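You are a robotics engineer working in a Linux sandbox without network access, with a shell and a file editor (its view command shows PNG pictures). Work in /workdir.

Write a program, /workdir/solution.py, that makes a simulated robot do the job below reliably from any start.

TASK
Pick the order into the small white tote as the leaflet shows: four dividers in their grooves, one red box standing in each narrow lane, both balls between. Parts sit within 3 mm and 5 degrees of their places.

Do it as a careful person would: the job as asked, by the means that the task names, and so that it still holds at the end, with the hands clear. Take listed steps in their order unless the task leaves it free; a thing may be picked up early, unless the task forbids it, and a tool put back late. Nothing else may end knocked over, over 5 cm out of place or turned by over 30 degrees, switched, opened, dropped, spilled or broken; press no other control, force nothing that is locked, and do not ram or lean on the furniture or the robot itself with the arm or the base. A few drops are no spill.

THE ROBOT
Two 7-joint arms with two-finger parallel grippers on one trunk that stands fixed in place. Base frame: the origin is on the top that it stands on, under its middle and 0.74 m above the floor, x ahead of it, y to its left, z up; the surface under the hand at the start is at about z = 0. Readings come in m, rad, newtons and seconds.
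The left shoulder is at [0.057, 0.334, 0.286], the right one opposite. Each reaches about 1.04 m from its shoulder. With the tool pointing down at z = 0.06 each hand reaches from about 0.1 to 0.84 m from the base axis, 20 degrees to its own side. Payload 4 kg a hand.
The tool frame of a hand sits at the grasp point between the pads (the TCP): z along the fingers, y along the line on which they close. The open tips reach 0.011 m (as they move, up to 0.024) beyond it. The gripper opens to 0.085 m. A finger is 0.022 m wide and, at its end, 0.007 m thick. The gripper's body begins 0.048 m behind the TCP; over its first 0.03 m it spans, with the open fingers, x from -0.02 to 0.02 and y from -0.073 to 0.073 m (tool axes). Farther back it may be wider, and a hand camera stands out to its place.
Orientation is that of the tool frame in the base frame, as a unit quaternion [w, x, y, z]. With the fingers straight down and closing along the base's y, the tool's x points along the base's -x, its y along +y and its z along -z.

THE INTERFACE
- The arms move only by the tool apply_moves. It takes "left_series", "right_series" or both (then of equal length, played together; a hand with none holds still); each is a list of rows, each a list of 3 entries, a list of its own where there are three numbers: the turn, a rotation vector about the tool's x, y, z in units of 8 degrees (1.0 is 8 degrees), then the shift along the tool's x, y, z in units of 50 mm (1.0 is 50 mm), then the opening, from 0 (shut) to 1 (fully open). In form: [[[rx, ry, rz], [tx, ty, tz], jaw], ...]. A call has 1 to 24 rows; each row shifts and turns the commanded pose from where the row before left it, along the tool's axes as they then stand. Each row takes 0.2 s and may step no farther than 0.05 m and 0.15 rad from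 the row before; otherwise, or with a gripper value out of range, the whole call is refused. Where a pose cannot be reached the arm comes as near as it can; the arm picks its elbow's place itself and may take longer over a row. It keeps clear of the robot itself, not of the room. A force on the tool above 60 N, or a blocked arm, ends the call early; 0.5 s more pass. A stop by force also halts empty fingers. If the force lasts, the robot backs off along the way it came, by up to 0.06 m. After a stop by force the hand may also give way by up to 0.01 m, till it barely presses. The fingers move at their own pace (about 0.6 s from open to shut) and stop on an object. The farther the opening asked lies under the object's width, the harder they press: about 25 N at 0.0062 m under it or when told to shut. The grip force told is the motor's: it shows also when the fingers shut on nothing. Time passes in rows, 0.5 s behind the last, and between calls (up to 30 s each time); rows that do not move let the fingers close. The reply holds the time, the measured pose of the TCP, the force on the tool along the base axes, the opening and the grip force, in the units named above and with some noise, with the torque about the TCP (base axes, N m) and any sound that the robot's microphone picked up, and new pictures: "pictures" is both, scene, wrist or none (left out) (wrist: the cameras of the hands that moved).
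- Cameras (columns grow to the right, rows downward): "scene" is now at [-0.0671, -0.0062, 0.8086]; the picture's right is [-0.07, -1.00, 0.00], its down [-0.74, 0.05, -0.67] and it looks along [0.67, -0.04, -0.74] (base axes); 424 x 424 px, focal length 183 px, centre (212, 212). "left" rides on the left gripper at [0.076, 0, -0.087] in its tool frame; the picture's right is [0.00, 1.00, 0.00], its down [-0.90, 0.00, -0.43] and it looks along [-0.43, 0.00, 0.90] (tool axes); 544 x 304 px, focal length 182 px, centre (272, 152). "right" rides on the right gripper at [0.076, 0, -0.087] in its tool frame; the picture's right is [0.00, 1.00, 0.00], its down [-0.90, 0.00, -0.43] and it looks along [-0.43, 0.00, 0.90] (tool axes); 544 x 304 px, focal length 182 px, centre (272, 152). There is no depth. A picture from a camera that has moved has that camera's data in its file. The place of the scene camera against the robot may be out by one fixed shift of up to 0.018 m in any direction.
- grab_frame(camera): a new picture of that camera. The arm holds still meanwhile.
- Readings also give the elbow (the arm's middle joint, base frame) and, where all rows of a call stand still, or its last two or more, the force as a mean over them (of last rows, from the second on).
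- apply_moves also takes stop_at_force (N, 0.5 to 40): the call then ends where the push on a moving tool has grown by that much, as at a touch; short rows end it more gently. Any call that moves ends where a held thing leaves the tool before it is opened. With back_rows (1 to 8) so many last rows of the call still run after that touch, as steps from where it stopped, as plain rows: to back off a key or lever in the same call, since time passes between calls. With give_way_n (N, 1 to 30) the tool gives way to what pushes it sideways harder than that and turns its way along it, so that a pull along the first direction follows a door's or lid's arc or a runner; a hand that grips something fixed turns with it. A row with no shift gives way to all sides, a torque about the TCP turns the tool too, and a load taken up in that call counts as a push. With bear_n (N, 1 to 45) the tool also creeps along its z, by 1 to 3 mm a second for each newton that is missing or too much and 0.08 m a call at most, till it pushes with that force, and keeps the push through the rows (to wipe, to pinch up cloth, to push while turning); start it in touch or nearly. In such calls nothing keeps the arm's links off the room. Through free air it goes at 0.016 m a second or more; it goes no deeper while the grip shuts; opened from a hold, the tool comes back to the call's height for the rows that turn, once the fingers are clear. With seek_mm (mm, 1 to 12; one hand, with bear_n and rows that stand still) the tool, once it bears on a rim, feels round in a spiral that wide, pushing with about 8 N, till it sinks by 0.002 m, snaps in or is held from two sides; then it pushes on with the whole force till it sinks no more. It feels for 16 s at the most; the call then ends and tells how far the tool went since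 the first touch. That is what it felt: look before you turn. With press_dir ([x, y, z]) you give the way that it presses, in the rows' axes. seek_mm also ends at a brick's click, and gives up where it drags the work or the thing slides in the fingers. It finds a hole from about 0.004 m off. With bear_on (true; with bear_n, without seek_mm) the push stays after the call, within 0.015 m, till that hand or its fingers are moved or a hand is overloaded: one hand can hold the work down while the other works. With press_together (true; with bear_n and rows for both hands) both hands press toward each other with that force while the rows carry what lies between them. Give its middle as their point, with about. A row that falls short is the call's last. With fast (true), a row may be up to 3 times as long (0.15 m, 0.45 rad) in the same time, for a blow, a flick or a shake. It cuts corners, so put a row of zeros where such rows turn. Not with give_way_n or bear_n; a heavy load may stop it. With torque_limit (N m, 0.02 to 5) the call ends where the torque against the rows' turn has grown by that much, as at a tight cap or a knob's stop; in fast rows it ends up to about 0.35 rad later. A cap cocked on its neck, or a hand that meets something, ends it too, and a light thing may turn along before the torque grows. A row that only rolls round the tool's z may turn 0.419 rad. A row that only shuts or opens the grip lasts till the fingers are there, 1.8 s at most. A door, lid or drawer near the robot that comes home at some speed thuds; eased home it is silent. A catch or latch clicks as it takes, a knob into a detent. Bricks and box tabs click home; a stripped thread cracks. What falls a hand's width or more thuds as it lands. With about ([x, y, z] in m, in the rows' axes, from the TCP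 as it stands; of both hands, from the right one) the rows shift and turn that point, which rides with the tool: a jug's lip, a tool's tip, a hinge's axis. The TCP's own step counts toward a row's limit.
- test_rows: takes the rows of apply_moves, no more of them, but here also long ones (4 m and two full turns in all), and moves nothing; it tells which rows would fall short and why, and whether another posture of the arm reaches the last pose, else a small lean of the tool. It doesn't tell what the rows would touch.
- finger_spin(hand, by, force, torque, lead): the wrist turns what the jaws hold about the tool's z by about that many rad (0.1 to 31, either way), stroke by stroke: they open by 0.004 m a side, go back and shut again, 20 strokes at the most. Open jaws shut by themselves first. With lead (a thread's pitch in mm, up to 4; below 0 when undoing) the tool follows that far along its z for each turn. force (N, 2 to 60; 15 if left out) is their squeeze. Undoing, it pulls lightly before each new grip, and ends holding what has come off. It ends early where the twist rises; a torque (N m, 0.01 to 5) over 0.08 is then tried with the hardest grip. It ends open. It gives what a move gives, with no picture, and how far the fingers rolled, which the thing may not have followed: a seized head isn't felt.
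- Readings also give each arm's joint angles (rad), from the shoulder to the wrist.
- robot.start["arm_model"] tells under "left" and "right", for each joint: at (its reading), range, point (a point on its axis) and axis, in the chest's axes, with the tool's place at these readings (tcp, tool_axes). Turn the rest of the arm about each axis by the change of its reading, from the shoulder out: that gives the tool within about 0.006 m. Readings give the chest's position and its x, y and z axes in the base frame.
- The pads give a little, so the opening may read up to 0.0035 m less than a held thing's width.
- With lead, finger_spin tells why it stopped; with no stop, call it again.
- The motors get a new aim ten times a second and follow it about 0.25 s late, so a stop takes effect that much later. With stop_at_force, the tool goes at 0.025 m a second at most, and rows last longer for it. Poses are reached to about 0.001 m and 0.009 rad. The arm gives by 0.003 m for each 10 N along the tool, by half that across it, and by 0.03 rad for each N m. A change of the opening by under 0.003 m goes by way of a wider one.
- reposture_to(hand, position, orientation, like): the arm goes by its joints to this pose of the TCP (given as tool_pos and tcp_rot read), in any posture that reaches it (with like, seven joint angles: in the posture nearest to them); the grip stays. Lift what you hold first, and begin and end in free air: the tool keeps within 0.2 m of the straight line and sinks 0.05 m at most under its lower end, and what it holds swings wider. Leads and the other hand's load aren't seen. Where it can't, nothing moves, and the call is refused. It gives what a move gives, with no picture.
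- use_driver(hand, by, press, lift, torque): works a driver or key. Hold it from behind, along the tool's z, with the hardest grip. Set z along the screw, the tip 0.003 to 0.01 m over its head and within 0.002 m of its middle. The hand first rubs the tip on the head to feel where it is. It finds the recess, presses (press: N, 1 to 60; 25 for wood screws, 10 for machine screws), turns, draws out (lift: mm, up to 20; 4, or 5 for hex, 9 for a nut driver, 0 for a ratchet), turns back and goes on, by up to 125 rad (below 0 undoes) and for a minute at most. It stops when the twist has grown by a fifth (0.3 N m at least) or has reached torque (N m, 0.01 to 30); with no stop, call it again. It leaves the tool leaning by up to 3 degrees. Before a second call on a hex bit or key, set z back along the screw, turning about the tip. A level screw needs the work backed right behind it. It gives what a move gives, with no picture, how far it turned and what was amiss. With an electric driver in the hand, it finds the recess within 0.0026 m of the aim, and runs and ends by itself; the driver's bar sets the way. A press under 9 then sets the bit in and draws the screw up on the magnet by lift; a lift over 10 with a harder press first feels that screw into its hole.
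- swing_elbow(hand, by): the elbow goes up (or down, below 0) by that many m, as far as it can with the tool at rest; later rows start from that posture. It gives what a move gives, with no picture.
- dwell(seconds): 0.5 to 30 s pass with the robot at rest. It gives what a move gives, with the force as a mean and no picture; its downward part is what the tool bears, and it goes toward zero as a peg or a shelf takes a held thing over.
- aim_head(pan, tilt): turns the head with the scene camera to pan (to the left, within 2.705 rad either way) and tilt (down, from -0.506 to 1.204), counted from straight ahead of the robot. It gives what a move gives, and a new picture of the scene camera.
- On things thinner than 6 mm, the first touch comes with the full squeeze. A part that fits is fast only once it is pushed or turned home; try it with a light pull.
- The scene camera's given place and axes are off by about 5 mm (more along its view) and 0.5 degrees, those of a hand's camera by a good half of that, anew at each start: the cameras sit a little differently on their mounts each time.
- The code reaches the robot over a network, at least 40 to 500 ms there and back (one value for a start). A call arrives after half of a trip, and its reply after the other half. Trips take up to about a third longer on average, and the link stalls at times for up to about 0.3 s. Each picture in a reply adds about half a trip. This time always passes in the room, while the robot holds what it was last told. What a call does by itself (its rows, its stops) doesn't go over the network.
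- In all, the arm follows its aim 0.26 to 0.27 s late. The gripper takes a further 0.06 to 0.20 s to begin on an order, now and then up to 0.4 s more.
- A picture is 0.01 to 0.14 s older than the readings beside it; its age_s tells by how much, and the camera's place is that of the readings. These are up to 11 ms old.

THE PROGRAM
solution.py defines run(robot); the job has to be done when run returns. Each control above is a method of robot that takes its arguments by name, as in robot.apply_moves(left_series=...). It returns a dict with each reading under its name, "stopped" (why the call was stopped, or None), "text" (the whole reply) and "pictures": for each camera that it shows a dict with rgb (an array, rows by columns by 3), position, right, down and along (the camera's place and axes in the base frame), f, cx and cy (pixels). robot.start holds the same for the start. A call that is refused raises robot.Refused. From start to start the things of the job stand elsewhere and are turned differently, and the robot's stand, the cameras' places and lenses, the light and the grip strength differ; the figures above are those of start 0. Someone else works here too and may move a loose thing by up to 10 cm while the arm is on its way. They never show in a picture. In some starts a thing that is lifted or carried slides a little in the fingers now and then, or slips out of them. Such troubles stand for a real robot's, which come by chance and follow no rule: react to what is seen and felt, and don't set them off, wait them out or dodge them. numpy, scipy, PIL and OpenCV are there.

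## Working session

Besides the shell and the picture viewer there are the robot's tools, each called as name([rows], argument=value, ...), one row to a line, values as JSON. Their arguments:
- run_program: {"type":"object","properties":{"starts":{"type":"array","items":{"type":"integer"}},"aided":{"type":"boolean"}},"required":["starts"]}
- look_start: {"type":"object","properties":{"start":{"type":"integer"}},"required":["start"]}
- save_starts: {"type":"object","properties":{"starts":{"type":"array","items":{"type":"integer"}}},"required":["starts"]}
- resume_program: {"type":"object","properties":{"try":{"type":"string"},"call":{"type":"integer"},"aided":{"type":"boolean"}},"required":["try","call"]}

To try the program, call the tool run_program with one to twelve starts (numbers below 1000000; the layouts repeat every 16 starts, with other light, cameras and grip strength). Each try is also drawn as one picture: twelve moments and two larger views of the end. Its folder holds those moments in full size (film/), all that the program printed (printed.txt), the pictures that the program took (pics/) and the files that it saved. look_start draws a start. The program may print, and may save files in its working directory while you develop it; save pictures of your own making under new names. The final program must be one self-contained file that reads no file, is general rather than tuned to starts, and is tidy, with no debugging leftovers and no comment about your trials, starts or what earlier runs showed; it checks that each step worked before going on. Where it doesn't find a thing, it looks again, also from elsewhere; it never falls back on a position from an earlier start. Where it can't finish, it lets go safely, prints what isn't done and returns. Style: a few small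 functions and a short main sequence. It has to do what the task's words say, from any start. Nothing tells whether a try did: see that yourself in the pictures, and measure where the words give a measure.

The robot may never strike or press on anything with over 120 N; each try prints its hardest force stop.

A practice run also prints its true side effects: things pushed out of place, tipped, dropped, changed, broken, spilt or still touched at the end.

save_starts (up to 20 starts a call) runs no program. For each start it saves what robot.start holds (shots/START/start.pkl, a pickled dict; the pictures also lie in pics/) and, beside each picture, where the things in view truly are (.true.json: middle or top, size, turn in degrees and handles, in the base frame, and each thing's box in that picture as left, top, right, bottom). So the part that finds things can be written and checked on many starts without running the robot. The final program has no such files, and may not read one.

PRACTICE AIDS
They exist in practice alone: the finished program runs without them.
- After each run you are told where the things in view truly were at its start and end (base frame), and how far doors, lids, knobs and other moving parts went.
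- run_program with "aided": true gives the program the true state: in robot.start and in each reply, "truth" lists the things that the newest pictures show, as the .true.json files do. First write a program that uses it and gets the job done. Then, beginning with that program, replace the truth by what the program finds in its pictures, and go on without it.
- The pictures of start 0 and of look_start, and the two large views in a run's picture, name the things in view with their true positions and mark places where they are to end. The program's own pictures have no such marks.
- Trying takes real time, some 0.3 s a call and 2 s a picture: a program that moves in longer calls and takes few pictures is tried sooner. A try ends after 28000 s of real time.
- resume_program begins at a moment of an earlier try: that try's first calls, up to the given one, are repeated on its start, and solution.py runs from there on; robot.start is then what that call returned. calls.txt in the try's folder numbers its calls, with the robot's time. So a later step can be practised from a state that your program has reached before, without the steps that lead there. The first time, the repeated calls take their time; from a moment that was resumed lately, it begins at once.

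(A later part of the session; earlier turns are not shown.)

```bash
cd /workdir; ls dev; cat dev/build.sh
```

```text
build.sh
cases.py
clean.py
exp1.py
fit0.py
fit1.py
hand_ortho.py
inject0.py
lib.py
motion.py
p1_vision.py
p2_hand.py
p3_job.py
rect1.py
sheet.py
t_fit.py
t_spot.py
t_tote.py
wrap.py
#!/bin/bash
cd /workdir/dev; cat p?_*.py > clean.py
if [ "$1" = clean ]; then cp clean.py ../solution.py; else cat clean.py $1 wrap.py > ../solution.py; fi
python -m pyflakes clean.py 2>/dev/null; python -c "import ast;ast.parse(open('/workdir/solution.py').read())"; wc -l clean.py
```

```bash
cd /workdir/dev; cat p1_vision.py
```

```text
"""Packs the order into the small white tote: four dividers, four red boxes and two balls.

Lengths are in metres and angles in radians. A part's own axes are x along its length,
y through its thickness and z up its height. The tote's x runs along its lanes.
"""
from collections import namedtuple

import cv2
import numpy as np
from scipy.ndimage import map_coordinates
from scipy.optimize import least_squares
from scipy.spatial.transform import Rotation

X, Y, Z = np.eye(3)
DEG = np.pi / 180


# ---------------------------------------------------------------- geometry

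def turn(vector):
    return Rotation.from_rotvec(vector).as_matrix()


def unit(vectors):
    return vectors / np.linalg.norm(vectors, axis=-1, keepdims=True)


class Pose(namedtuple("Pose", "position axes")):
    def at(self, points):
        return self.position + np.asarray(points) @ self.axes.T

    def local(self, points):
        return (np.asarray(points) - self.position) @ self.axes

    def nudged(self, change):
        """Shifted by change[:3] and turned by change[3:], both in its own axes."""
        return Pose(self.at(change[:3]), self.axes @ turn(change[3:]))

    @property
    def heading(self):
        return np.arctan2(self.axes[1, 0], self.axes[0, 0])


def upright(position, heading):
    return Pose(np.array(position, float), turn(heading * Z))


def rectangle(length, width, z, corner=0.0, spacing=0.004):
    """Points round a level rectangle: one row of [point, outward, tangent] for each."""
    rows = []
    for out, along, half, span in ((X, Y, length / 2, width), (Y, X, width / 2, length)):
        count = max(3, round(span / spacing))
        for side in (1, -1):
            for share in (np.arange(count) + 0.5) / count - 0.5:
                point = side * half * out + share * (span - 2 * corner) * along + z * Z
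                rows.append([point, side * out, along])
    return np.array(rows)


def circle(radius, count=48):
    angles = np.arange(count) * 2 * np.pi / count
    out = np.c_[np.cos(angles), np.sin(angles), 0 * angles]
    return np.stack([radius * out, out, np.cross(Z, out)], axis=1)


# ---------------------------------------------------------------- the things

def whiteness(rgb):
    return rgb.min(axis=2)


def warmth(rgb):
    return rgb[..., 0] - 0.3 * rgb[..., 2]


def redness(rgb):
    red, green, blue = rgb.transpose(2, 0, 1)
    return np.clip((red - np.maximum(green, blue)) / (red + 0.1), 0.1, 0.6) / 2


def pinkness(rgb):
    red, green, blue = rgb.transpose(2, 0, 1)
    return np.clip(np.minimum(red - green, 8 * (blue - green) + 1.2 * (red - green)) / (red + 0.1), 0.1, 0.4) / 2


def black_or_white(rgb):
    middle = np.median(rgb[:len(rgb) // 2].mean(axis=2))
    return np.clip(np.maximum(rgb.min(axis=2) - middle, 2 * (0.7 * middle - rgb.max(axis=2))), 0, 0.35)


# colour tells a thing from what lies round it; shade places its edges exactly.
Kind = namedtuple("Kind", "name size colour shade outline")

RIM_Z, FLOOR_Z, BALL_RADIUS = 0.075, 0.005, 0.025
TOTE = Kind("tote", (0.166, 0.247, 0.075), whiteness, whiteness, np.vstack([
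    rectangle(0.166, 0.247, RIM_Z, corner=0.012),
    rectangle(0.126, 0.207, RIM_Z - 0.0017, corner=0.008) * [[1], [-1], [1]]]))
DIVIDER = Kind("divider", (0.124, 0.003, 0.062), whiteness, whiteness, rectangle(0.124, 0.003, 0.031, corner=0.001))
BOX = Kind("red box", (0.115, 0.020, 0.090), redness, warmth, rectangle(0.115, 0.020, 0.045, corner=0.002))
FOOTBALL = Kind("football", (0.05, 0.05, 0.05), black_or_white, black_or_white, circle(BALL_RADIUS))
PINK_BALL = Kind("pink ball", (0.05, 0.05, 0.05), pinkness, pinkness, circle(BALL_RADIUS))


def is_ball(kind):
    return kind is FOOTBALL or kind is PINK_BALL


# ---------------------------------------------------------------- seeing

class View:
    """A picture and its camera. mount corrects the camera's given place and axes."""

    def __init__(self, picture, mount=np.zeros(6)):
        axes = Rotation.from_matrix(np.transpose([picture[k] for k in ("right", "down", "along")]))
        self.given = Pose(np.array(picture["position"], float), axes.as_matrix())
        self.camera = self.given.nudged(mount)
        self.focal, self.centre = picture["f"], np.array([picture["cx"], picture["cy"]]) - 0.5
        self.rgb = cv2.GaussianBlur(np.asarray(picture["rgb"], np.float32) / 255, (0, 0), 0.6)

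    def project(self, points):
        local = self.camera.local(points)
        return local[..., :2] / np.maximum(local[..., 2:], 1e-3) * self.focal + self.centre

    def sample(self, image, pixels):
        """The image at these pixels; NaN outside of it."""
        return map_coordinates(image, [pixels[..., 1], pixels[..., 0]], order=1, cval=np.nan)


def outline_in(view, kind, pose):
    """A thing's outline in the base frame, as points, outward directions and tangents."""
    points, out, along = kind.outline.transpose(1, 0, 2)
    if is_ball(kind):
        sight = view.camera.position - pose.position
        across = unit(np.cross(sight, view.camera.axes[:, 1]))
        pose = Pose(pose.position, np.c_[across, np.cross(unit(sight), across), unit(sight)])
        points = points / np.sqrt(1 - BALL_RADIUS ** 2 / (sight @ sight))
    return pose.at(points), out @ pose.axes.T, along @ pose.axes.T


def find_edges(view, kind, pose, reach):
    """Looks across the outline for where the thing's tone falls off: pixels, normals, found."""
    points, out, along = outline_in(view, kind, pose)
    pixels = view.project(points)
    normals = unit(view.project(points + 0.001 * along) - pixels)[:, ::-1] * [1, -1]
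    normals *= np.sign(np.sum((view.project(points + 0.001 * out) - pixels) * normals, axis=1))[:, None]
    steps = np.arange(-reach - 0.5, reach + 0.6, 0.25)
    lines = pixels[:, None] + steps[:, None] * normals[:, None]
    profiles = view.sample(kind.shade(view.rgb), lines)
    fall = np.nan_to_num(profiles[:, :-4] - profiles[:, 4:])
    best = fall.argmax(axis=1)
    rows, inner = np.arange(len(best)), best.clip(1, fall.shape[1] - 2)
    before, peak, after = (fall[rows, inner + k] for k in (-1, 0, 1))
    offset = steps[inner + 2] + 0.125 * (before - after) / np.minimum(before - 2 * peak + after, -1e-6)
    found = (peak > 0.012) & (best == inner) & np.isfinite(profiles).all(axis=1)
    if kind is TOTE:
        hidden = (view.rgb.max(axis=2) < 0.25) | (redness(view.rgb) > 0.12)
        found &= view.sample(hidden.astype(float), lines).max(axis=1) == 0
    return pixels + offset[:, None] * normals, normals, found


LEVEL = np.array([0.02, 0.02, 0, 0, 0, 0.2])
MOUNT_PLAY = np.array([0.003, 0.003, 0.003, 0.006, 0.006, 0.006])


def fit(views, kind, pose, play=LEVEL, reaches=(5, 3, 2), mount=None):
    """Lays the outline on the edges in the views: the pose, and the share of the outline seen.

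    play tells how far each of the pose's six ways may be off. With mount, the correction
    of the views' camera is fitted as well, and is left in that array.
    """
    def misses(values):
        placed, spread = pose.nudged(values[:6] * play), values[6]
        result = []
        for view, (pixels, normals, found) in zip(views, edges):
            if mount is not None:
                mount[:] = values[7:] * MOUNT_PLAY
                view.camera = view.given.nudged(mount)
            drawn = view.project(outline_in(view, kind, placed)[0])
            result.append(np.sum((drawn - pixels) * normals, axis=1)[found] + 0.2 * spread)
        return np.concatenate(result)

    def costs(values):
        miss = misses(values) / (0.15 * reach)
        return np.r_[np.sign(miss) * np.sqrt(np.log1p(miss ** 2)), values]

    values = np.zeros(7 if mount is None else 13)
    for reach in reaches:
        edges = [find_edges(view, kind, pose.nudged(values[:6] * play), reach) for view in views]
        values = least_squares(costs, values, method="lm").x
        close = np.abs(misses(values)) < 0.7
    return pose.nudged(values[:6] * play), close.sum() / len(views) / len(kind.outline)


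def spot(views, kind, middle, span=0.3, cell=0.0015, depth=0.002, count=6):
    """The likeliest upright poses within span of middle, and at its height: [(score, pose)]."""
    steps = np.arange(-span, span, cell)
    points, out, _ = kind.outline[::1 + len(kind.outline) // 80].transpose(1, 0, 2)
    grid = middle + steps[:, None, None] * X + steps[None, :, None] * Y + points[0, 2] * Z
    plan = np.min([view.sample(kind.colour(view.rgb), view.project(grid)) for view in views], axis=0)
    pad = int(max(kind.size) / cell)
    plan = np.pad(plan, pad, constant_values=np.nan)

    def shifted(image, offset):
        i, j = np.round(offset[:2] / cell).astype(int) + pad
        return image[i:i + len(steps), j:j + len(steps)]

    best, headings = np.zeros((2, len(steps), len(steps)), np.float32)
    for heading in [0] if is_ball(kind) else np.arange(0, np.pi, 2 * cell / max(kind.size) * 1.5):
        axes, score, falls = turn(heading * Z), 0, {}
        for point, normal in zip(points @ axes.T, out @ axes.T):
            if tuple(normal) not in falls:
                i, j = np.round(normal[:2] * depth / cell).astype(int)
                fall = np.roll(plan, (i, j), (0, 1)) - np.roll(plan, (-i, -j), (0, 1))
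                falls[tuple(normal)] = np.nan_to_num(fall / 0.1).clip(-1, 1) / len(points)
            score = score + shifted(falls[tuple(normal)], point)
        headings[score > best] = heading
        best = np.maximum(best, score)
    found = []
    for _ in range(count):
        i, j = np.unravel_index(best.argmax(), best.shape)
        pose = upright(middle + [steps[i], steps[j], 0], headings[i, j])
        found.append((float(best[i, j]), pose))
        best[(np.abs(pose.local(grid)[..., :2]) < np.array(kind.size[:2]) / 2 + 0.01).all(axis=2)] = 0
    return found
```

```bash
cd /workdir/dev; cat p2_hand.py p3_job.py
```

```text
# ---------------------------------------------------------------- the hands

class Slipped(Exception):
    """The part is no longer between the fingers."""


class Failed(Exception):
    """A step cannot be done."""


def pointing_down(heading):
    return turn(heading * Z) @ np.diag([1.0, -1.0, -1.0])


def tip_reach(opening):
    """How far the fingertips stand beyond the TCP at this opening."""
    return 0.056 * np.sqrt(1 - (opening / 0.112 - 0.09) ** 2) - 0.032


class Hand:
    FULL = 0.085
    CAMERA = np.array([0.076, 0.0, -0.087])

    def __init__(self, robot, side):
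        self.robot, self.side = robot, side
        self.sign = 1 if side == "left" else -1
        self.shoulder = np.array([0.057, self.sign * 0.334, 0.286])
        self.mount, self.calibrated = np.zeros(6), False
        self.opening, self.held_width = self.FULL, None
        self.read(robot.start)
        self.axes = self.pose.axes

    def read(self, reply):
        w, x, y, z = reply[self.side + "_tcp_rot"]
        self.pose = Pose(np.array(reply[self.side + "_tool_pos"]), Rotation.from_quat([x, y, z, w]).as_matrix())
        self.width = reply[self.side + "_grip_width"]
        self.swivel, *_, self.roll = reply[self.side + "_joint angles"]

    def rows(self, position, axes, step):
        """Rows of a straight move. The wrist rolls the way that keeps it off its stops."""
        change = self.axes.T @ axes
        side = np.cross(Z, change[:, 2])
        swing = side / max(np.linalg.norm(side), 1e-9) * np.arctan2(np.linalg.norm(side), change[2, 2])
        twist = Pose(0, turn(-swing) @ change).heading
        if abs(twist) > 1:
            twist = min(twist + np.array([0, 2, -2]) * np.pi, key=lambda t: abs(self.roll + self.sign * t))
        shift = position - self.pose.position
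        count = int(max(np.linalg.norm(shift) / step, np.hypot(np.linalg.norm(swing), twist) / 0.13)) + 1
        path = [self.axes @ turn(swing * t) @ turn(twist * t * Z) for t in np.linspace(0, 1, count + 1)]
        return [[(Rotation.from_matrix(a.T @ b).as_rotvec() / (8 * DEG)).tolist(),
                 (shift @ a / count / 0.05).tolist(), self.opening / self.FULL]
                for a, b in zip(path, path[1:])]

    def move(self, position, axes=None, step=0.04, touch=None):
        """Goes straight to the pose. False if it met something or fell short."""
        axes = self.axes if axes is None else axes
        rows = self.rows(np.asarray(position, float), axes, step)
        guard = {"stop_at_force": touch} if touch else {}
        for first in range(0, len(rows), 24):
            reply = self.robot.apply_moves(**{self.side + "_series": rows[first:first + 24]}, **guard)
            self.read(reply)
            if reply["stopped"]:
                break
        askew = Rotation.from_matrix(axes.T @ self.pose.axes).magnitude() > 2 * DEG
        felt = "as much as was asked" in (reply["stopped"] or "")
        self.axes = self.pose.axes if askew or (reply["stopped"] and not felt) else axes
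        if self.held_width and (self.width < self.held_width / 2 or "left the tool" in (reply["stopped"] or "")):
            self.held_width = None
            raise Slipped
        return not reply["stopped"] and not askew and "out of reach" not in reply["text"]

    def settle(self, position, axes=None, within=0.0007, **how):
        """Moves, and corrects what is left over."""
        for _ in range(4):
            if not self.move(position, axes, **how):
                return False
            if np.linalg.norm(self.pose.position - position) < within:
                break
        return True

    def in_reach(self, position, axes):
        """The position, drawn in toward the shoulder as far as the arm's length asks."""
        wrist = position - 0.31 * axes[:, 2] - self.shoulder
        spare = np.sqrt(max(0.72 ** 2 - wrist[2] ** 2, 0.01)) - np.linalg.norm(wrist[:2])
        return position + min(spare, 0) * unit(wrist * [1, 1, 0])

    def rise(self, height, **how):
        if self.pose.position[2] < height:
            self.move(self.in_reach(np.r_[self.pose.position[:2], height], self.axes), **how)

    def set_jaws(self, opening):
        self.opening, self.held_width = min(opening, self.FULL), None
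        self.move(self.pose.position)

    def grip(self, width):
        """Shuts on a part of this width, and tells whether that is what it holds."""
        self.set_jaws(max(0.0, width - 0.012))
        if width / 2 < self.width < width + 0.003 and self.width > width - 0.005:
            self.held_width = width
        return self.held_width is not None

    def easy(self, heading, period=np.pi):
        """The tool pointing down, at this heading or the like of it that the wrist takes best."""
        neutral = Pose(0, self.axes).heading + self.sign * self.roll
        return pointing_down(heading + period * np.round((neutral - heading) / period))

    def look(self):
        return View(self.robot.grab_frame(camera=self.side)["pictures"][self.side], self.mount)

    def look_at(self, point, distance, axes):
        """Takes a picture from this far above the point, which shows clear of the fingers."""
        position = self.in_reach(point + axes @ (distance * np.array([0.15, 0, -1]) - self.CAMERA), axes)
        self.rise(position[2] - 0.05)
        self.move(position, axes)
        self.read(self.robot.dwell(seconds=0.5))
        return self.look()

    def park(self):
        """Waits off to its own side. An arm that is wound round at the shoulder unwinds there."""
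        rest = np.array([0.45, self.sign * 0.45, 0.35])
        if np.linalg.norm(self.pose.position - rest) > 0.02:
            self.rise(0.31)
            self.move(rest, self.easy(0.0, 2 * np.pi))
        if abs(self.swivel) > 1.3:
            try:
                self.read(self.robot.reposture_to(hand=self.side, position=rest.tolist(), orientation=[0, 1, 0, 0],
                                                  like=[-0.3, 0.3, 0, 1.5, 0, 1.3, 0]))
                self.axes = pointing_down(0.0)
            except self.robot.Refused:
                pass


# ---------------------------------------------------------------- the job

LOOKOUTS = [(0.03, 0.27), (0.03, -0.27), (0.15, 0.27), (0.15, -0.27), (0.15, 0.0), (0.0, 0.42), (0.0, -0.42)]


class Packer:
    def __init__(self, robot):
        self.robot = robot
        self.hands = [Hand(robot, "left"), Hand(robot, "right")]
        self.tote = None
        self.sighted = {}

    def hand_for(self, *points):
        """The hand that reaches these points best; the other one gets out of its way."""
        hand, other = sorted(self.hands, key=lambda h: max(np.linalg.norm((p - h.shoulder)[:2]) for p in points))
        other.park()
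        if not hand.calibrated:
            self.calibrate(hand)
        return hand

    def find_tote(self):
        for pan in (None, 0.0, 0.6, -0.6):
            reply = self.robot.start if pan is None else self.robot.aim_head(pan=pan, tilt=0.9)
            view = View(reply["pictures"]["scene"])
            score, tote = spot([view], TOTE, 0.45 * X, span=0.55, cell=0.004, depth=0.006, count=1)[0]
            if score > 0.7:
                self.tote = tote if tote.axes[:, 0] @ tote.position > 0 else tote.nudged([0, 0, 0, 0, 0, np.pi])
                return
            for hand in self.hands:
                hand.park()
        raise Failed("the tote is not to be seen")

    def calibrate(self, hand):
        """Finds how the hand's camera sits, and where the tote is, from several looks at the rim."""
        hand.set_jaws(Hand.FULL)
        hand.park()
        heading = self.tote.heading
        views = [hand.look_at(self.tote.at([0, hand.sign * 0.08, RIM_Z]), 0.3, hand.easy(heading, 2 * np.pi))]
        self.relocate_tote(views[0])
        for y, distance, twist in ((0, 0.24, 50), (0, 0.24, -90), (-0.06, 0.2, 0)):
            axes = hand.easy(heading + hand.sign * twist * DEG, 2 * np.pi)
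            views.append(hand.look_at(self.tote.at([0, hand.sign * y, RIM_Z]), distance, axes))
        self.tote, seen = fit(views, TOTE, self.tote, mount=hand.mount)
        if seen < 0.35:
            raise Failed("the tote's rim cannot be made out")
        hand.calibrated = True

    def relocate_tote(self, view):
        score, tote = spot([view], TOTE, self.tote.position, span=0.27, cell=0.003, depth=0.005, count=1)[0]
        if score < 0.35:
            raise Failed("the tote is not where it was seen")
        self.tote = tote if tote.axes[:, 0] @ self.tote.axes[:, 0] > 0 else tote.nudged([0, 0, 0, 0, 0, np.pi])
        self.tote = fit([view], TOTE, self.tote)[0]

    def track_tote(self, view):
        tote, seen = fit([view], TOTE, self.tote)
        if seen > 0.2:
            self.tote = tote
        else:
            self.relocate_tote(view)

    def in_tote(self, point):
        return bool(np.all(np.abs(self.tote.local(point)[:2]) < np.array(TOTE.size[:2]) / 2))

    def survey(self, kind, lookout):
        """Rough poses of the parts of this kind round the lookout, nearest to the tote first."""
        middle = self.tote.at([*lookout, FLOOR_Z + kind.size[2] / 2])
        hand = self.hand_for(middle)
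        hand.set_jaws(Hand.FULL)
        views = [hand.look_at(middle + y * self.tote.axes[:, 1], 0.33, hand.easy(self.tote.heading)) for y in (-0.07, 0.07)]
        found = spot(views, kind, middle, span=0.24, depth=0.004 if is_ball(kind) else 0.002)
        poses = [pose for score, pose in found if score > (0.78 if kind is DIVIDER else 0.62) and not self.in_tote(pose.position)]
        return sorted(poses, key=lambda pose: np.linalg.norm(pose.position - self.tote.position))

    def inspect(self, hand, kind, guess):
        """The part's exact pose from close by, or None if it is not there."""
        top = guess.position + kind.size[2] / 2 * Z
        if is_ball(kind):
            axes = hand.easy(self.tote.heading)
            views = [hand.look_at(top + y * axes[:, 1], 0.2, axes) for y in (0.04, 0)]
            pose, seen = fit(views, kind, guess, play=np.array([0.02, 0.02, 0.004, 0, 0, 0]))
        else:
            axes = hand.easy(guess.heading)
            pose, seen = fit([hand.look_at(top + 0.027 * axes[:, 0], 0.2, axes)], kind, guess)
        return pose if seen > 0.45 else None

    def find(self, kind, place):
        """A part of this kind outside the tote, and the hand to take it to the place."""
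        for lookout in [None] + LOOKOUTS:
            if lookout:
                self.sighted[kind.name] = self.survey(kind, lookout)
            while self.sighted.get(kind.name):
                guess = self.sighted[kind.name].pop(0)
                hand = self.hand_for(guess.position, place)
                pose = self.inspect(hand, kind, guess)
                if pose:
                    return hand, pose
        raise Failed(f"no {kind.name} is to be found")

    def pick(self, hand, kind, pose):
        """Grips a standing part from above: its middle in the tool's axes, or None."""
        width = kind.size[1]
        axes = hand.easy(self.tote.heading if is_ball(kind) else pose.heading)
        grasp = pose.position + (kind.size[2] / 2 - GRIP_DEPTH[kind.name] + tip_reach(width)) * Z
        hand.set_jaws(width + 0.02)
        above = grasp + (GRIP_DEPTH[kind.name] + 0.01) * Z
        if hand.settle(above, axes, within=0.001) and hand.settle(grasp, step=0.01, touch=5) and hand.grip(width):
            return hand.pose.local(pose.position) * [1, 0, 1]
        hand.set_jaws(width + 0.02)
        hand.rise(above[2])
        return None

    def put(self, hand, kind, held, place):
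        """Carries the held part to its place in the tote, and lets go once it is down."""
        def tool_at(lift=0.0, aside=(0, 0)):
            return self.tote.at(place + [*aside, lift]) - axes @ held

        axes = hand.axes
        clear = (0.095 if is_ball(kind) else RIM_Z) + 0.02 - FLOOR_Z
        hand.rise(tool_at(clear)[2], step=0.02)
        axes = hand.easy(self.tote.heading)
        hand.move(tool_at(clear), axes)
        for aside in ((0, 0), (0, 0), (0, 0.0015), (0, -0.0015), (0.002, 0), (-0.002, 0)):
            self.track_tote(hand.look())
            axes = hand.easy(self.tote.heading)
            hand.settle(tool_at(clear - 0.005, aside), axes)
            if self.lower(hand, kind, lambda lift: tool_at(lift, aside)):
                hand.set_jaws(kind.size[1] + 0.004)
                hand.rise(tool_at(clear)[2], step=0.02)
                return
            hand.rise(tool_at(clear)[2], step=0.02)
        raise Failed(f"the {kind.name} does not go in")

    def lower(self, hand, kind, tool_at):
        if is_ball(kind):
            lift = 0.069 + tip_reach(kind.size[1]) - tool_at(0)[2]
            return hand.settle(tool_at(lift), step=0.01, touch=4)
        stage = 0.072 if kind is DIVIDER else 0.012
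        if hand.settle(tool_at(stage), step=0.005, touch=4):
            hand.move(tool_at(-0.004), step=0.005, touch=4)
        return hand.pose.position[2] < tool_at(0.025)[2]

    def pack(self, kind, x, y):
        place = np.array([x, y, FLOOR_Z + kind.size[2] / 2])
        for _ in range(4):
            hand, pose = self.find(kind, self.tote.at(place))
            held = self.pick(hand, kind, pose)
            if held is None:
                self.sighted[kind.name].insert(0, pose)
                continue
            try:
                return self.put(hand, kind, held, place)
            except Slipped:
                self.lost = kind, hand, hand.pose.position
                hand.set_jaws(Hand.FULL)
                hand.rise(0.25)
                raise Failed(f"the {kind.name} slipped out")
        raise Failed(f"the {kind.name} cannot be picked up")

    def clear_hands(self):
        for hand in self.hands:
            hand.park()


GRIP_DEPTH = {"divider": 0.031, "red box": 0.019, "football": 0.037, "pink ball": 0.037}


def run(robot):
    packer = Packer(robot)
    try:
        packer.find_tote()
        for y in (-0.07, -0.035, 0.035, 0.07):
            packer.pack(DIVIDER, 0, y)
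        for y in (0.0875, 0.0525, -0.0525, -0.0875):
            packer.pack(BOX, 0, y)
        packer.pack(FOOTBALL, 0.029, 0)
        packer.pack(PINK_BALL, -0.029, 0)
    except Failed as failure:
        print("Not done:", failure)
    packer.clear_hands()
```

```bash
cd /workdir/dev; cat wrap.py lib.py cases.py inject0.py exp1.py
```

```text
# ======== development logging only ========
import pickle as _pk, functools as _ft, traceback as _tb, time as _tm
np.set_printoptions(suppress=True, precision=1, linewidth=200)
_log = open("log.txt", "w"); _S = {"truth": {}, "t": 0, "pics": [], "elbow": 1, "force": 0}
def _say(*a, out=False):
    print("%6.1f" % _S["t"], *a, file=_log, flush=True)
    if out: print("%6.1f" % _S["t"], *a)
class _Spy:
    def __init__(s, r): s.r = r; s.start = r.start; s.Refused = r.Refused; s.note(r.start, "start")
    def note(s, rep, name):
        _S["t"] = rep.get("time_s", _S["t"])
        if rep.get("truth") is not None: _S["truth"] = rep["truth"]
        for side in ("left", "right"):
            if side + "_elbow" in rep: _S["elbow"] = min(_S["elbow"], rep[side + "_elbow"][2])
        if "left_tool_pos" in rep: _S["state"] = {k: v for k, v in rep.items() if k not in ("pictures", "truth", "text")}
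        extra = [l for l in (rep.get("text") or "").split("\n") if l and not l.startswith(("left_", "right_", "time_s", "chest", "head", "left joints", "right joints"))]
        if name != "grab_frame" and name != "start" and extra:
            e = " | ".join(extra); _S["n"] = _S.get("n", 0) + ("as much as was asked" not in e); _say("   TEXT", e[:200] if "as much as was asked" not in e else "touch", out="as much as was asked" not in e and "thud" not in e and _S["n"] < 4)
        if name in ("grab_frame", "aim_head"):
            for cam, p in rep["pictures"].items():
                _S["pics"].append({"cam": cam, "pic": p, "truth": rep.get("truth"), "t": _S["t"], "state": _S.get("state")})
            _say("   pic", len(_S["pics"]) - 1, cam)
    def __getattr__(s, name):
        def call(**k):
            rep = getattr(s.r, name)(**k)
            if name != "test_rows": s.note(rep, name)
            return rep
        return call
def _near(kind, pose):
    key = {"pink ball": "toy ball"}.get(kind.name, kind.name)
    c = [t for t in _S["truth"] if key in t["name"]]
    if not c: return ""
    t = min(c, key=lambda t: np.linalg.norm((pose.position - t["centre"])[:2]))
    return "err %s yaw %.1f tilt %s" % ((pose.position - t["centre"] + (0.038 * Z if kind is TOTE else 0)) * 1000, (pose.heading / DEG - t["yaw"] + 45) % 90 - 45, t["tilt"])
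_fit, _spot, _move = fit, spot, Hand.move
def fit(views, kind, pose, **k):
    r = _fit(views, kind, pose, **k)
    _say("fit", kind.name, r[0].position * 1000, "%.2f" % (r[0].heading / DEG), "seen %.2f" % r[1], "moved", (r[0].position - pose.position) * 1000, _near(kind, r[0]), *([k["mount"] * 1000] if k.get("mount") is not None else []))
    return r
def spot(views, kind, middle, **k):
    t0 = _tm.process_time(); r = _spot(views, kind, middle, **k)
    _say("spot", kind.name, "%.1fs" % (_tm.process_time() - t0), [(round(s, 2), *np.round(p.position[:2] * 1000).astype(int).tolist(), round(p.heading / DEG)) for s, p in r])
    return r
def _lmove(s, position, axes=None, **k):
    try: return _move(s, position, axes, **k)
    finally:
        st = _S["state"]; _say("  ", s.side[0], np.array(position) * 1000, "err", (s.pose.position - position) * 1000, "w %.1f" % (s.width * 1000), "j7 %.2f" % s.roll, "F", np.array(st[s.side + "_force"]), k.get("touch") or "")
Hand.move = _lmove
def _state(tag):
    tr = _S["truth"]; T = [t for t in tr if "tote" in t["name"]]
    if not T or _S.get("packer") is None or _S["packer"].tote is None: return
    tote = upright(np.array(T[0]["centre"]) * [1, 1, 0], _S["packer"].tote.heading)
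    _say(tag, "; ".join("%s %d %d %d y%d t%d" % (t["name"].split()[-1][0:2], *np.round(tote.local(t["centre"]) * 1000), round(t["yaw"] - tote.heading / DEG), t["tilt"]) for t in tr if "tote" not in t["name"] and "leaf" not in t["name"]), out=True)
_init = Packer.__init__
def _linit(s, robot): _S["packer"] = s; _init(s, robot)
Packer.__init__ = _linit
_run = run
def run(robot):
    try: _run(_Spy(robot))
    except Exception: print(_tb.format_exc()[-900:])
    try:
        p = _S["packer"]
        if getattr(p, "lost", None):
            kind, h, at = p.lost; _say("LOST", kind.name, h.side, "at", p.tote.local(at) * 1000, out=True)
            h = p.hand_for(at); ax = h.easy(p.tote.heading); c = p.tote.local(at) * [0.5, 1, 0]
            for d in ([0, -.14, .04], [0, -.05, .04], [0, .05, .04], [0, .14, .04], [.1, 0, .04], [-.06, 0, .04]): h.look_at(p.tote.at(c + d), 0.3, ax)
            _state("LOST")
        h = p.hand_for(p.tote.position); h.set_jaws(0.085)
        h.look_at(p.tote.position, 0.4, h.easy(p.tote.heading)); getattr(p, "lost", None) or "_D" in globals() or _state("END"); h.park()
    except Exception: print(_tb.format_exc()[-300:])
    _say("min elbow", _S["elbow"], out=True)
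    _pk.dump(_S["pics"], open("pics.pkl", "wb"))
import pickle, re, sys, glob, time
exec(open('/workdir/dev/clean.py').read())
from sheet import sheet
np.set_printoptions(suppress=True,precision=1,linewidth=180)
class Run:
    def __init__(s,name):
        s.name=name; s.pics=pickle.load(open(f'/workdir/runs/{name}/pics.pkl','rb')); s.log=open(f'/workdir/runs/{name}/log.txt').read().split('\n')
        s.mount={'left':np.zeros(6),'right':np.zeros(6)}; s.fits=[]; last=None
        for l in s.log:
            m=re.search(r'pic (\d+) (\w+)',l)
            if m: last=int(m[1])
            m=re.match(r'\s*[\d.]+ (fit|spot) (tote|divider|red box|football|pink ball)',l)
            if m: s.fits.append((m[1],m[2],last,l))
    def view(s,i): p=s.pics[i]; return View(p['pic'],s.mount.get(p['cam'],np.zeros(6)))
    def truth(s,i,key,near=None):
        c=[t for t in s.pics[i]['truth'] if key in t['name']]
        return c if near is None else min(c,key=lambda t:np.linalg.norm(np.subtract(t['centre'],near)[:2]))
    def calibrate(s):
        for op,k,i,l in s.fits:
            if op=='fit' and k=='tote' and l.count('[')>=3 and l.rstrip().endswith(']'):
                t=s.truth(i,'tote')[0]; tote=upright(np.array(t['centre'])*[1,1,0],(t['yaw']-90)*DEG); cam=s.pics[i]['cam']
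                r,seen=fit([s.view(j) for j in range(i-3,i+1)],TOTE,tote,mount=s.mount[cam])
                yield cam,(r.position-tote.position)*1000,round(float(r.heading-tote.heading)/DEG,2),round(float(seen),2),s.mount[cam]*1000
def overlay(view,kind,pose,k=5,pad=14,reach=2):
    px=view.project(outline_in(view,kind,pose)[0]); e,n,f=find_edges(view,kind,pose,reach)
    lo=np.maximum(px.min(0)-pad,0).astype(int); hi=np.minimum(px.max(0)+pad,view.rgb.shape[1::-1]).astype(int)
    im=cv2.resize((255*view.rgb[lo[1]:hi[1],lo[0]:hi[0]]).astype(np.uint8),None,fx=k,fy=k,interpolation=cv2.INTER_CUBIC)
    for p,q,ok in zip(px,e,f):
        cv2.circle(im,tuple(((p-lo+.5)*k).astype(int).tolist()),1,(0,255,0),-1)
        if ok: cv2.circle(im,tuple(((q-lo+.5)*k).astype(int).tolist()),1,(0,0,255),-1)
    return im
from lib import *
def cases(pattern='013_*'):
    for d in sorted(glob.glob('/workdir/runs/'+pattern)):
        r=Run(d.split('/')[-1]); last=None; done=False
        for l in r.log:
            m=re.search(r'pic (\d+) (\w+)',l)
            if m: last=int(m[1])
            m=re.search(r'DROP (divider|red box|football|pink ball) at',l)
            if m:
                if not done: list(r.calibrate()); done=True
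                yield r,m[1],list(range(last-4,last+1))
if __name__=='__main__':
    C=list(cases())
    for k,out in (('divider','/tmp/a.png'),('red box','/tmp/b.png')):
        sel=[(r,i) for r,kk,i in C if kk==k]
        sheet([r.pics[i[1]]['pic']['rgb'][:230,102:442] for r,i in sel],out,4 if k=='divider' else 5,1.3 if k=='divider' else 1.05,['%s %d'%(r.name[4:],i[1]) for r,i in sel])


# ======== development only: let parts go on purpose to see how they land ========
_D = {"f": None}
_rows = Hand.rows
def _drop_rows(s, position, axes, step):
    rows = _rows(s, position, axes, step)
    if _D["f"] is not None and s.held_width and np.linalg.norm((position - s.pose.position)[:2]) > 0.08:
        lo, hi = _D["f"]; tote = _S["packer"].tote; y0, y1 = tote.local(s.pose.position)[1], tote.local(position)[1]
        y = np.sign(y0) * _D["rng"].uniform(max(lo, np.sign(y0) * y1), min(hi, abs(y0)))
        k = int(np.clip((y - y0) / (y1 - y0) * len(rows) - 0.3, 0, len(rows) - 1))
        for r in rows[k:]: r[2] = (s.held_width + 0.008) / 0.085
        _D["f"] = None; _D["dropped"] = True; _D["y"] = y
    return rows
Hand.rows = _drop_rows
_mv = Hand.move
def _drop_move(s, *a, **k):
    r = _mv(s, *a, **k)
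    if _D.pop("dropped", False): s.held_width = None; raise Slipped
    return r
Hand.move = _drop_move
def run(robot):
    p = Packer(robot); p.find_tote()
    rng = _D["rng"] = np.random.default_rng(int(sum(robot.start["left_joint angles"]) * 1e4) % 9973)
    def drop(kind, x, y, zone):
        _D["f"] = zone
        try: p.pack(kind, x, y)
        except Failed as e:
            if not getattr(p, "lost", None): print(e); return
            kind, h, at = p.lost; p.lost = None
            ax = h.easy(p.tote.heading); c = np.array([0, _D["y"], 0])
            for d in ([0, -.12, .04], [0, 0, .04], [0, .12, .04], [.1, 0, .04], [-.06, 0, .04]): h.look_at(p.tote.at(c + d), 0.28, ax)
            key = {"pink ball": "toy ball"}.get(kind.name, kind.name); o = []
            for t in _S["truth"]:
                q = p.tote.local(t["centre"]) * 1000
                if key in t["name"]: o.append("%d %d %d y%d t%d" % (*q, t["yaw"] - p.tote.heading / DEG, t["tilt"]))
            _say("DROP", kind.name, "at %d:" % (_D["y"] * 1000), "; ".join(o), out=True)
    full = int(robot.start["right_tool_pos"][0] * 1e4) % 2
    grooves, lanes = (-0.07, -0.035, 0.035, 0.07), (0.0875, 0.0525, -0.0525, -0.0875)
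    try:
        if full:
            for y in grooves: p.pack(DIVIDER, 0, y)
            k = rng.integers(4)
            for y in lanes[:k]: p.pack(BOX, 0, y)
            drop(BOX, 0, lanes[k], (-1, 0.15))
            drop(FOOTBALL, 0.029, 0, (-1, 0.14)); drop(PINK_BALL, -0.029, 0, (0.1, 1))
        else:
            k = rng.integers(3)
            for y in grooves[:k]: p.pack(DIVIDER, 0, y)
            drop(DIVIDER, 0, grooves[k], (-1, 0.13)); drop(DIVIDER, 0, 0.07, (0.13, 1))
            drop(BOX, 0, 0.0875, (0.13, 1)); drop(BOX, 0, 0.0875, (0.15, 1))
    except Failed as e: print(e)


def T(robot, hand, key, near):
    tr = robot.grab_frame(camera=hand.side)["truth"] + robot.grab_frame(camera="scene")["truth"]
    t = min([t for t in tr if key in t["name"]], key=lambda t: np.linalg.norm(np.subtract(t["centre"], near)))
    print("  truth", t["centre"], t["yaw"], t["tilt"], "w", hand.width, _S["t"]); return t
def force(h): return np.array(_S["state"][h.side + "_force"])
def lay(robot, h, kind, src, dst):
    h.park(); ax = pointing_down(0); pose = upright(src, 0)
    h.move([src[0], src[1], .2], ax); held = Packer.pick(None, h, kind, pose)
    h.rise(.2); h.move([dst[0], dst[1], .2]); a = turn(X * 35 * DEG) @ ax
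    h.move([dst[0], dst[1], .14], a); h.move([dst[0], dst[1], .03], touch=3, step=.01)
    h.set_jaws(.085); h.move(h.pose.position - .06 * a[:, 2]); h.move([dst[0], dst[1], .2], ax)
def run(robot):
    L, R = Hand(robot, "left"), Hand(robot, "right")
    lay(robot, R, BOX, [.475, -.207, .05], [.65, -.25])
    t = T(robot, R, "red box", [.65, -.25, 0]); box = upright(t["centre"], ((t["yaw"] + 90) % 180 - 90) * DEG)
    print("calls so far mark"); robot.dwell(seconds=0.7)
    for ang, inset, over in ((45, .022, .012), (45, .03, .004), (38, .03, .012)):
        corner = box.at([-.0575, .045, 0]); inward = turn(box.heading * Z - ang * DEG * Z) @ X
        ax = R.easy(box.heading - ang * DEG); p = corner + inset * inward
        R.set_jaws(.085); R.settle([p[0], p[1], .06], ax); R.settle([p[0], p[1], .026], step=.01, touch=4)
        w = 2 * (inset + .011); R.set_jaws(w + .006); R.set_jaws(w - over); print("pinch", ang, inset, "want", w, "got", R.width, _S["state"]["right_grasp_force"], force(R))
        R.move(R.pose.position + .04 * Z, step=.01); T(robot, R, "red box", R.pose.position)
        R.move(R.pose.position - .04 * Z, step=.01, touch=3); R.set_jaws(.085); R.rise(.15)
        t = T(robot, R, "red box", box.position); box = upright(t["centre"], ((t["yaw"] + 90) % 180 - 90) * DEG)
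    R.set_jaws(0); R.settle([*box.position[:2], .06], pointing_down(0)); R.move([*box.position[:2], .03], step=.005, touch=3); print("touch", R.pose.position, force(R))
    for n in (3, 8):
        R.read(robot.apply_moves(right_series=[[[0, 0, 0], [0, .1, 0], 0]] * 6, bear_n=n)); print("drag", n, R.pose.position, force(R)); T(robot, R, "red box", box.position)
    R.rise(.1); R.move([.6, -.42, .1]); R.move([.6, -.42, .01], step=.005, touch=3); print("touch table", R.pose.position, force(R))
    for n in (5, 10):
        for k in range(2): R.read(robot.apply_moves(right_series=[[[0, 0, 0], [.06, 0, 0], 0]] * 4, bear_n=n)); print("rub", n, R.pose.position, force(R))
    R.park()
    lay(robot, L, DIVIDER, [.44, .209, .036], [.65, .05])
    t = T(robot, L, "divider", [.65, .05, 0]); print(t)
```

```bash
cd /workdir; dev/build.sh clean; nproc; ls runs | tail -5
```

```text
538 clean.py
2
013_start26
013_start28
013_start29
013_start31
014_start0
```

run_program(starts=[33,34,37])

```text
start 33: the program ran to its end; ended at 393 s after 286 calls; force stops 0; side effects: none; picture: runs/015_start33/film.png
truly, at the start (base frame, m): short divider middle [0.44, 0.309, 0.036], turned 90.0 degrees; short divider middle [0.44, 0.351, 0.036], turned 90.0 degrees; short divider middle [0.44, 0.399, 0.036], turned 90.0 degrees; short divider middle [0.44, 0.441, 0.036], turned 90.0 degrees; small red box middle [0.475, -0.273, 0.05], turned 180.0 degrees; small red box middle [0.475, -0.218, 0.05], turned 180.0 degrees; small red box middle [0.475, -0.163, 0.05], turned 180.0 degrees; small red box middle [0.475, -0.108, 0.05], turned 180.0 degrees; toy football middle [0.595, 0.32, 0.029], turned 100.0 degrees; toy ball middle [0.595, 0.41, 0.029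], turned 100.0 degrees; small order tote middle [0.475, 0.1, 0.038], turned 90.0 degrees; leaflet middle [0.197, -0.021, 0.133], turned 100.0 degrees
truly, at the end (base frame, m): short divider middle [0.475, 0.03, 0.036], turned 90.0 degrees; short divider middle [0.476, 0.065, 0.036], turned 90.0 degrees; short divider middle [0.476, 0.135, 0.036], turned 89.0 degrees; small red box middle [0.475, 0.013, 0.05], turned -180.0 degrees; small red box middle [0.475, 0.048, 0.05], turned 180.0 degrees; small red box middle [0.477, 0.154, 0.05], turned 180.0 degrees; small red box middle [0.476, 0.188, 0.05], turned 180.0 degrees; toy football middle [0.506, 0.099, 0.03], turned 99.0 degrees; toy ball middle [0.446, 0.1, 0.03], turned 100.0 degrees

start 34: the program ran to its end; ended at 373 s after 279 calls; force stops 0; side effects: none; picture: runs/015_start34/film.png
truly, at the start (base frame, m): short divider middle [0.39, 0.259, 0.036], turned 90.0 degrees; short divider middle [0.39, 0.301, 0.036], turned 90.0 degrees; short divider middle [0.39, 0.349, 0.036], turned 90.0 degrees; short divider middle [0.39, 0.391, 0.036], turned 90.0 degrees; small red box middle [0.425, -0.322, 0.05], turned -180.0 degrees; small red box middle [0.425, -0.267, 0.05], turned -180.0 degrees; small red box middle [0.425, -0.212, 0.05], turned -180.0 degrees; small red box middle [0.425, -0.157, 0.05], turned -180.0 degrees; toy football middle [0.545, 0.27, 0.029], turned 100.0 degrees; toy ball middle [0.545, 0.36, 0.029], turned 100.0 degrees; small order tote middle [0.425, 0.05, 0.038], turned 90.0 degrees; leaflet middle [0.2, -0.04, 0.133], turned 86.0 degrees
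truly, at the end (base frame, m): short divider middle [0.426, -0.022, 0.036], turned 90.0 degrees; short divider middle [0.426, 0.013, 0.036], turned 90.0 degrees; short divider middle [0.425, 0.083, 0.036], turned 90.0 degrees; small red box middle [0.424, -0.041, 0.05], turned 180.0 degrees; small red box middle [0.425, -0.005, 0.05], turned 180.0 degrees; small red box middle [0.426, 0.1, 0.05], turned -180.0 degrees; small red box middle [0.426, 0.135, 0.05], turned -180.0 degrees; toy football middle [0.455, 0.047, 0.03], turned 100.0 degrees; toy ball middle [0.396, 0.047, 0.03], turned 100.0 degrees

start 37: the program ran to its end; ended at 115 s after 65 calls; force stops 0; side effects: none; picture: runs/015_start37/film.png
truly, at the start (base frame, m): short divider middle [0.44, 0.259, 0.036], turned 90.0 degrees; short divider middle [0.44, 0.301, 0.036], turned 90.0 degrees; short divider middle [0.44, 0.349, 0.036], turned 90.0 degrees; short divider middle [0.44, 0.391, 0.036], turned 90.0 degrees; small red box middle [0.475, -0.322, 0.05], turned -180.0 degrees; small red box middle [0.475, -0.267, 0.05], turned -180.0 degrees; small red box middle [0.475, -0.212, 0.05], turned -180.0 degrees; small red box middle [0.475, -0.157, 0.05], turned -180.0 degrees; toy football middle [0.595, 0.27, 0.029], turned 100.0 degrees; toy ball middle [0.595, 0.36, 0.029], turned 100.0 degrees; small order tote middle [0.475, 0.05, 0.038], turned 90.0 degrees; leaflet middle [0.204, -0.017, 0.133], turned 79.0 degrees
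truly, at the end (base frame, m): short divider middle [0.475, -0.019, 0.036], turned 90.0 degrees; short divider middle [0.461, 0.201, 0.002], turned 114.0 degrees; short divider middle [0.44, 0.349, 0.036], turned 90.0 degrees; short divider middle [0.44, 0.391, 0.036], turned 90.0 degrees; small red box middle [0.475, -0.322, 0.05], turned -180.0 degrees; small red box middle [0.475, -0.267, 0.05], turned -180.0 degrees; small red box middle [0.475, -0.212, 0.05], turned -180.0 degrees; small red box middle [0.475, -0.157, 0.05], turned -180.0 degrees; toy football middle [0.595, 0.27, 0.029], turned 100.0 degrees; toy ball middle [0.595, 0.36, 0.029], turned 100.0 degrees
Not done: the divider slipped out
```

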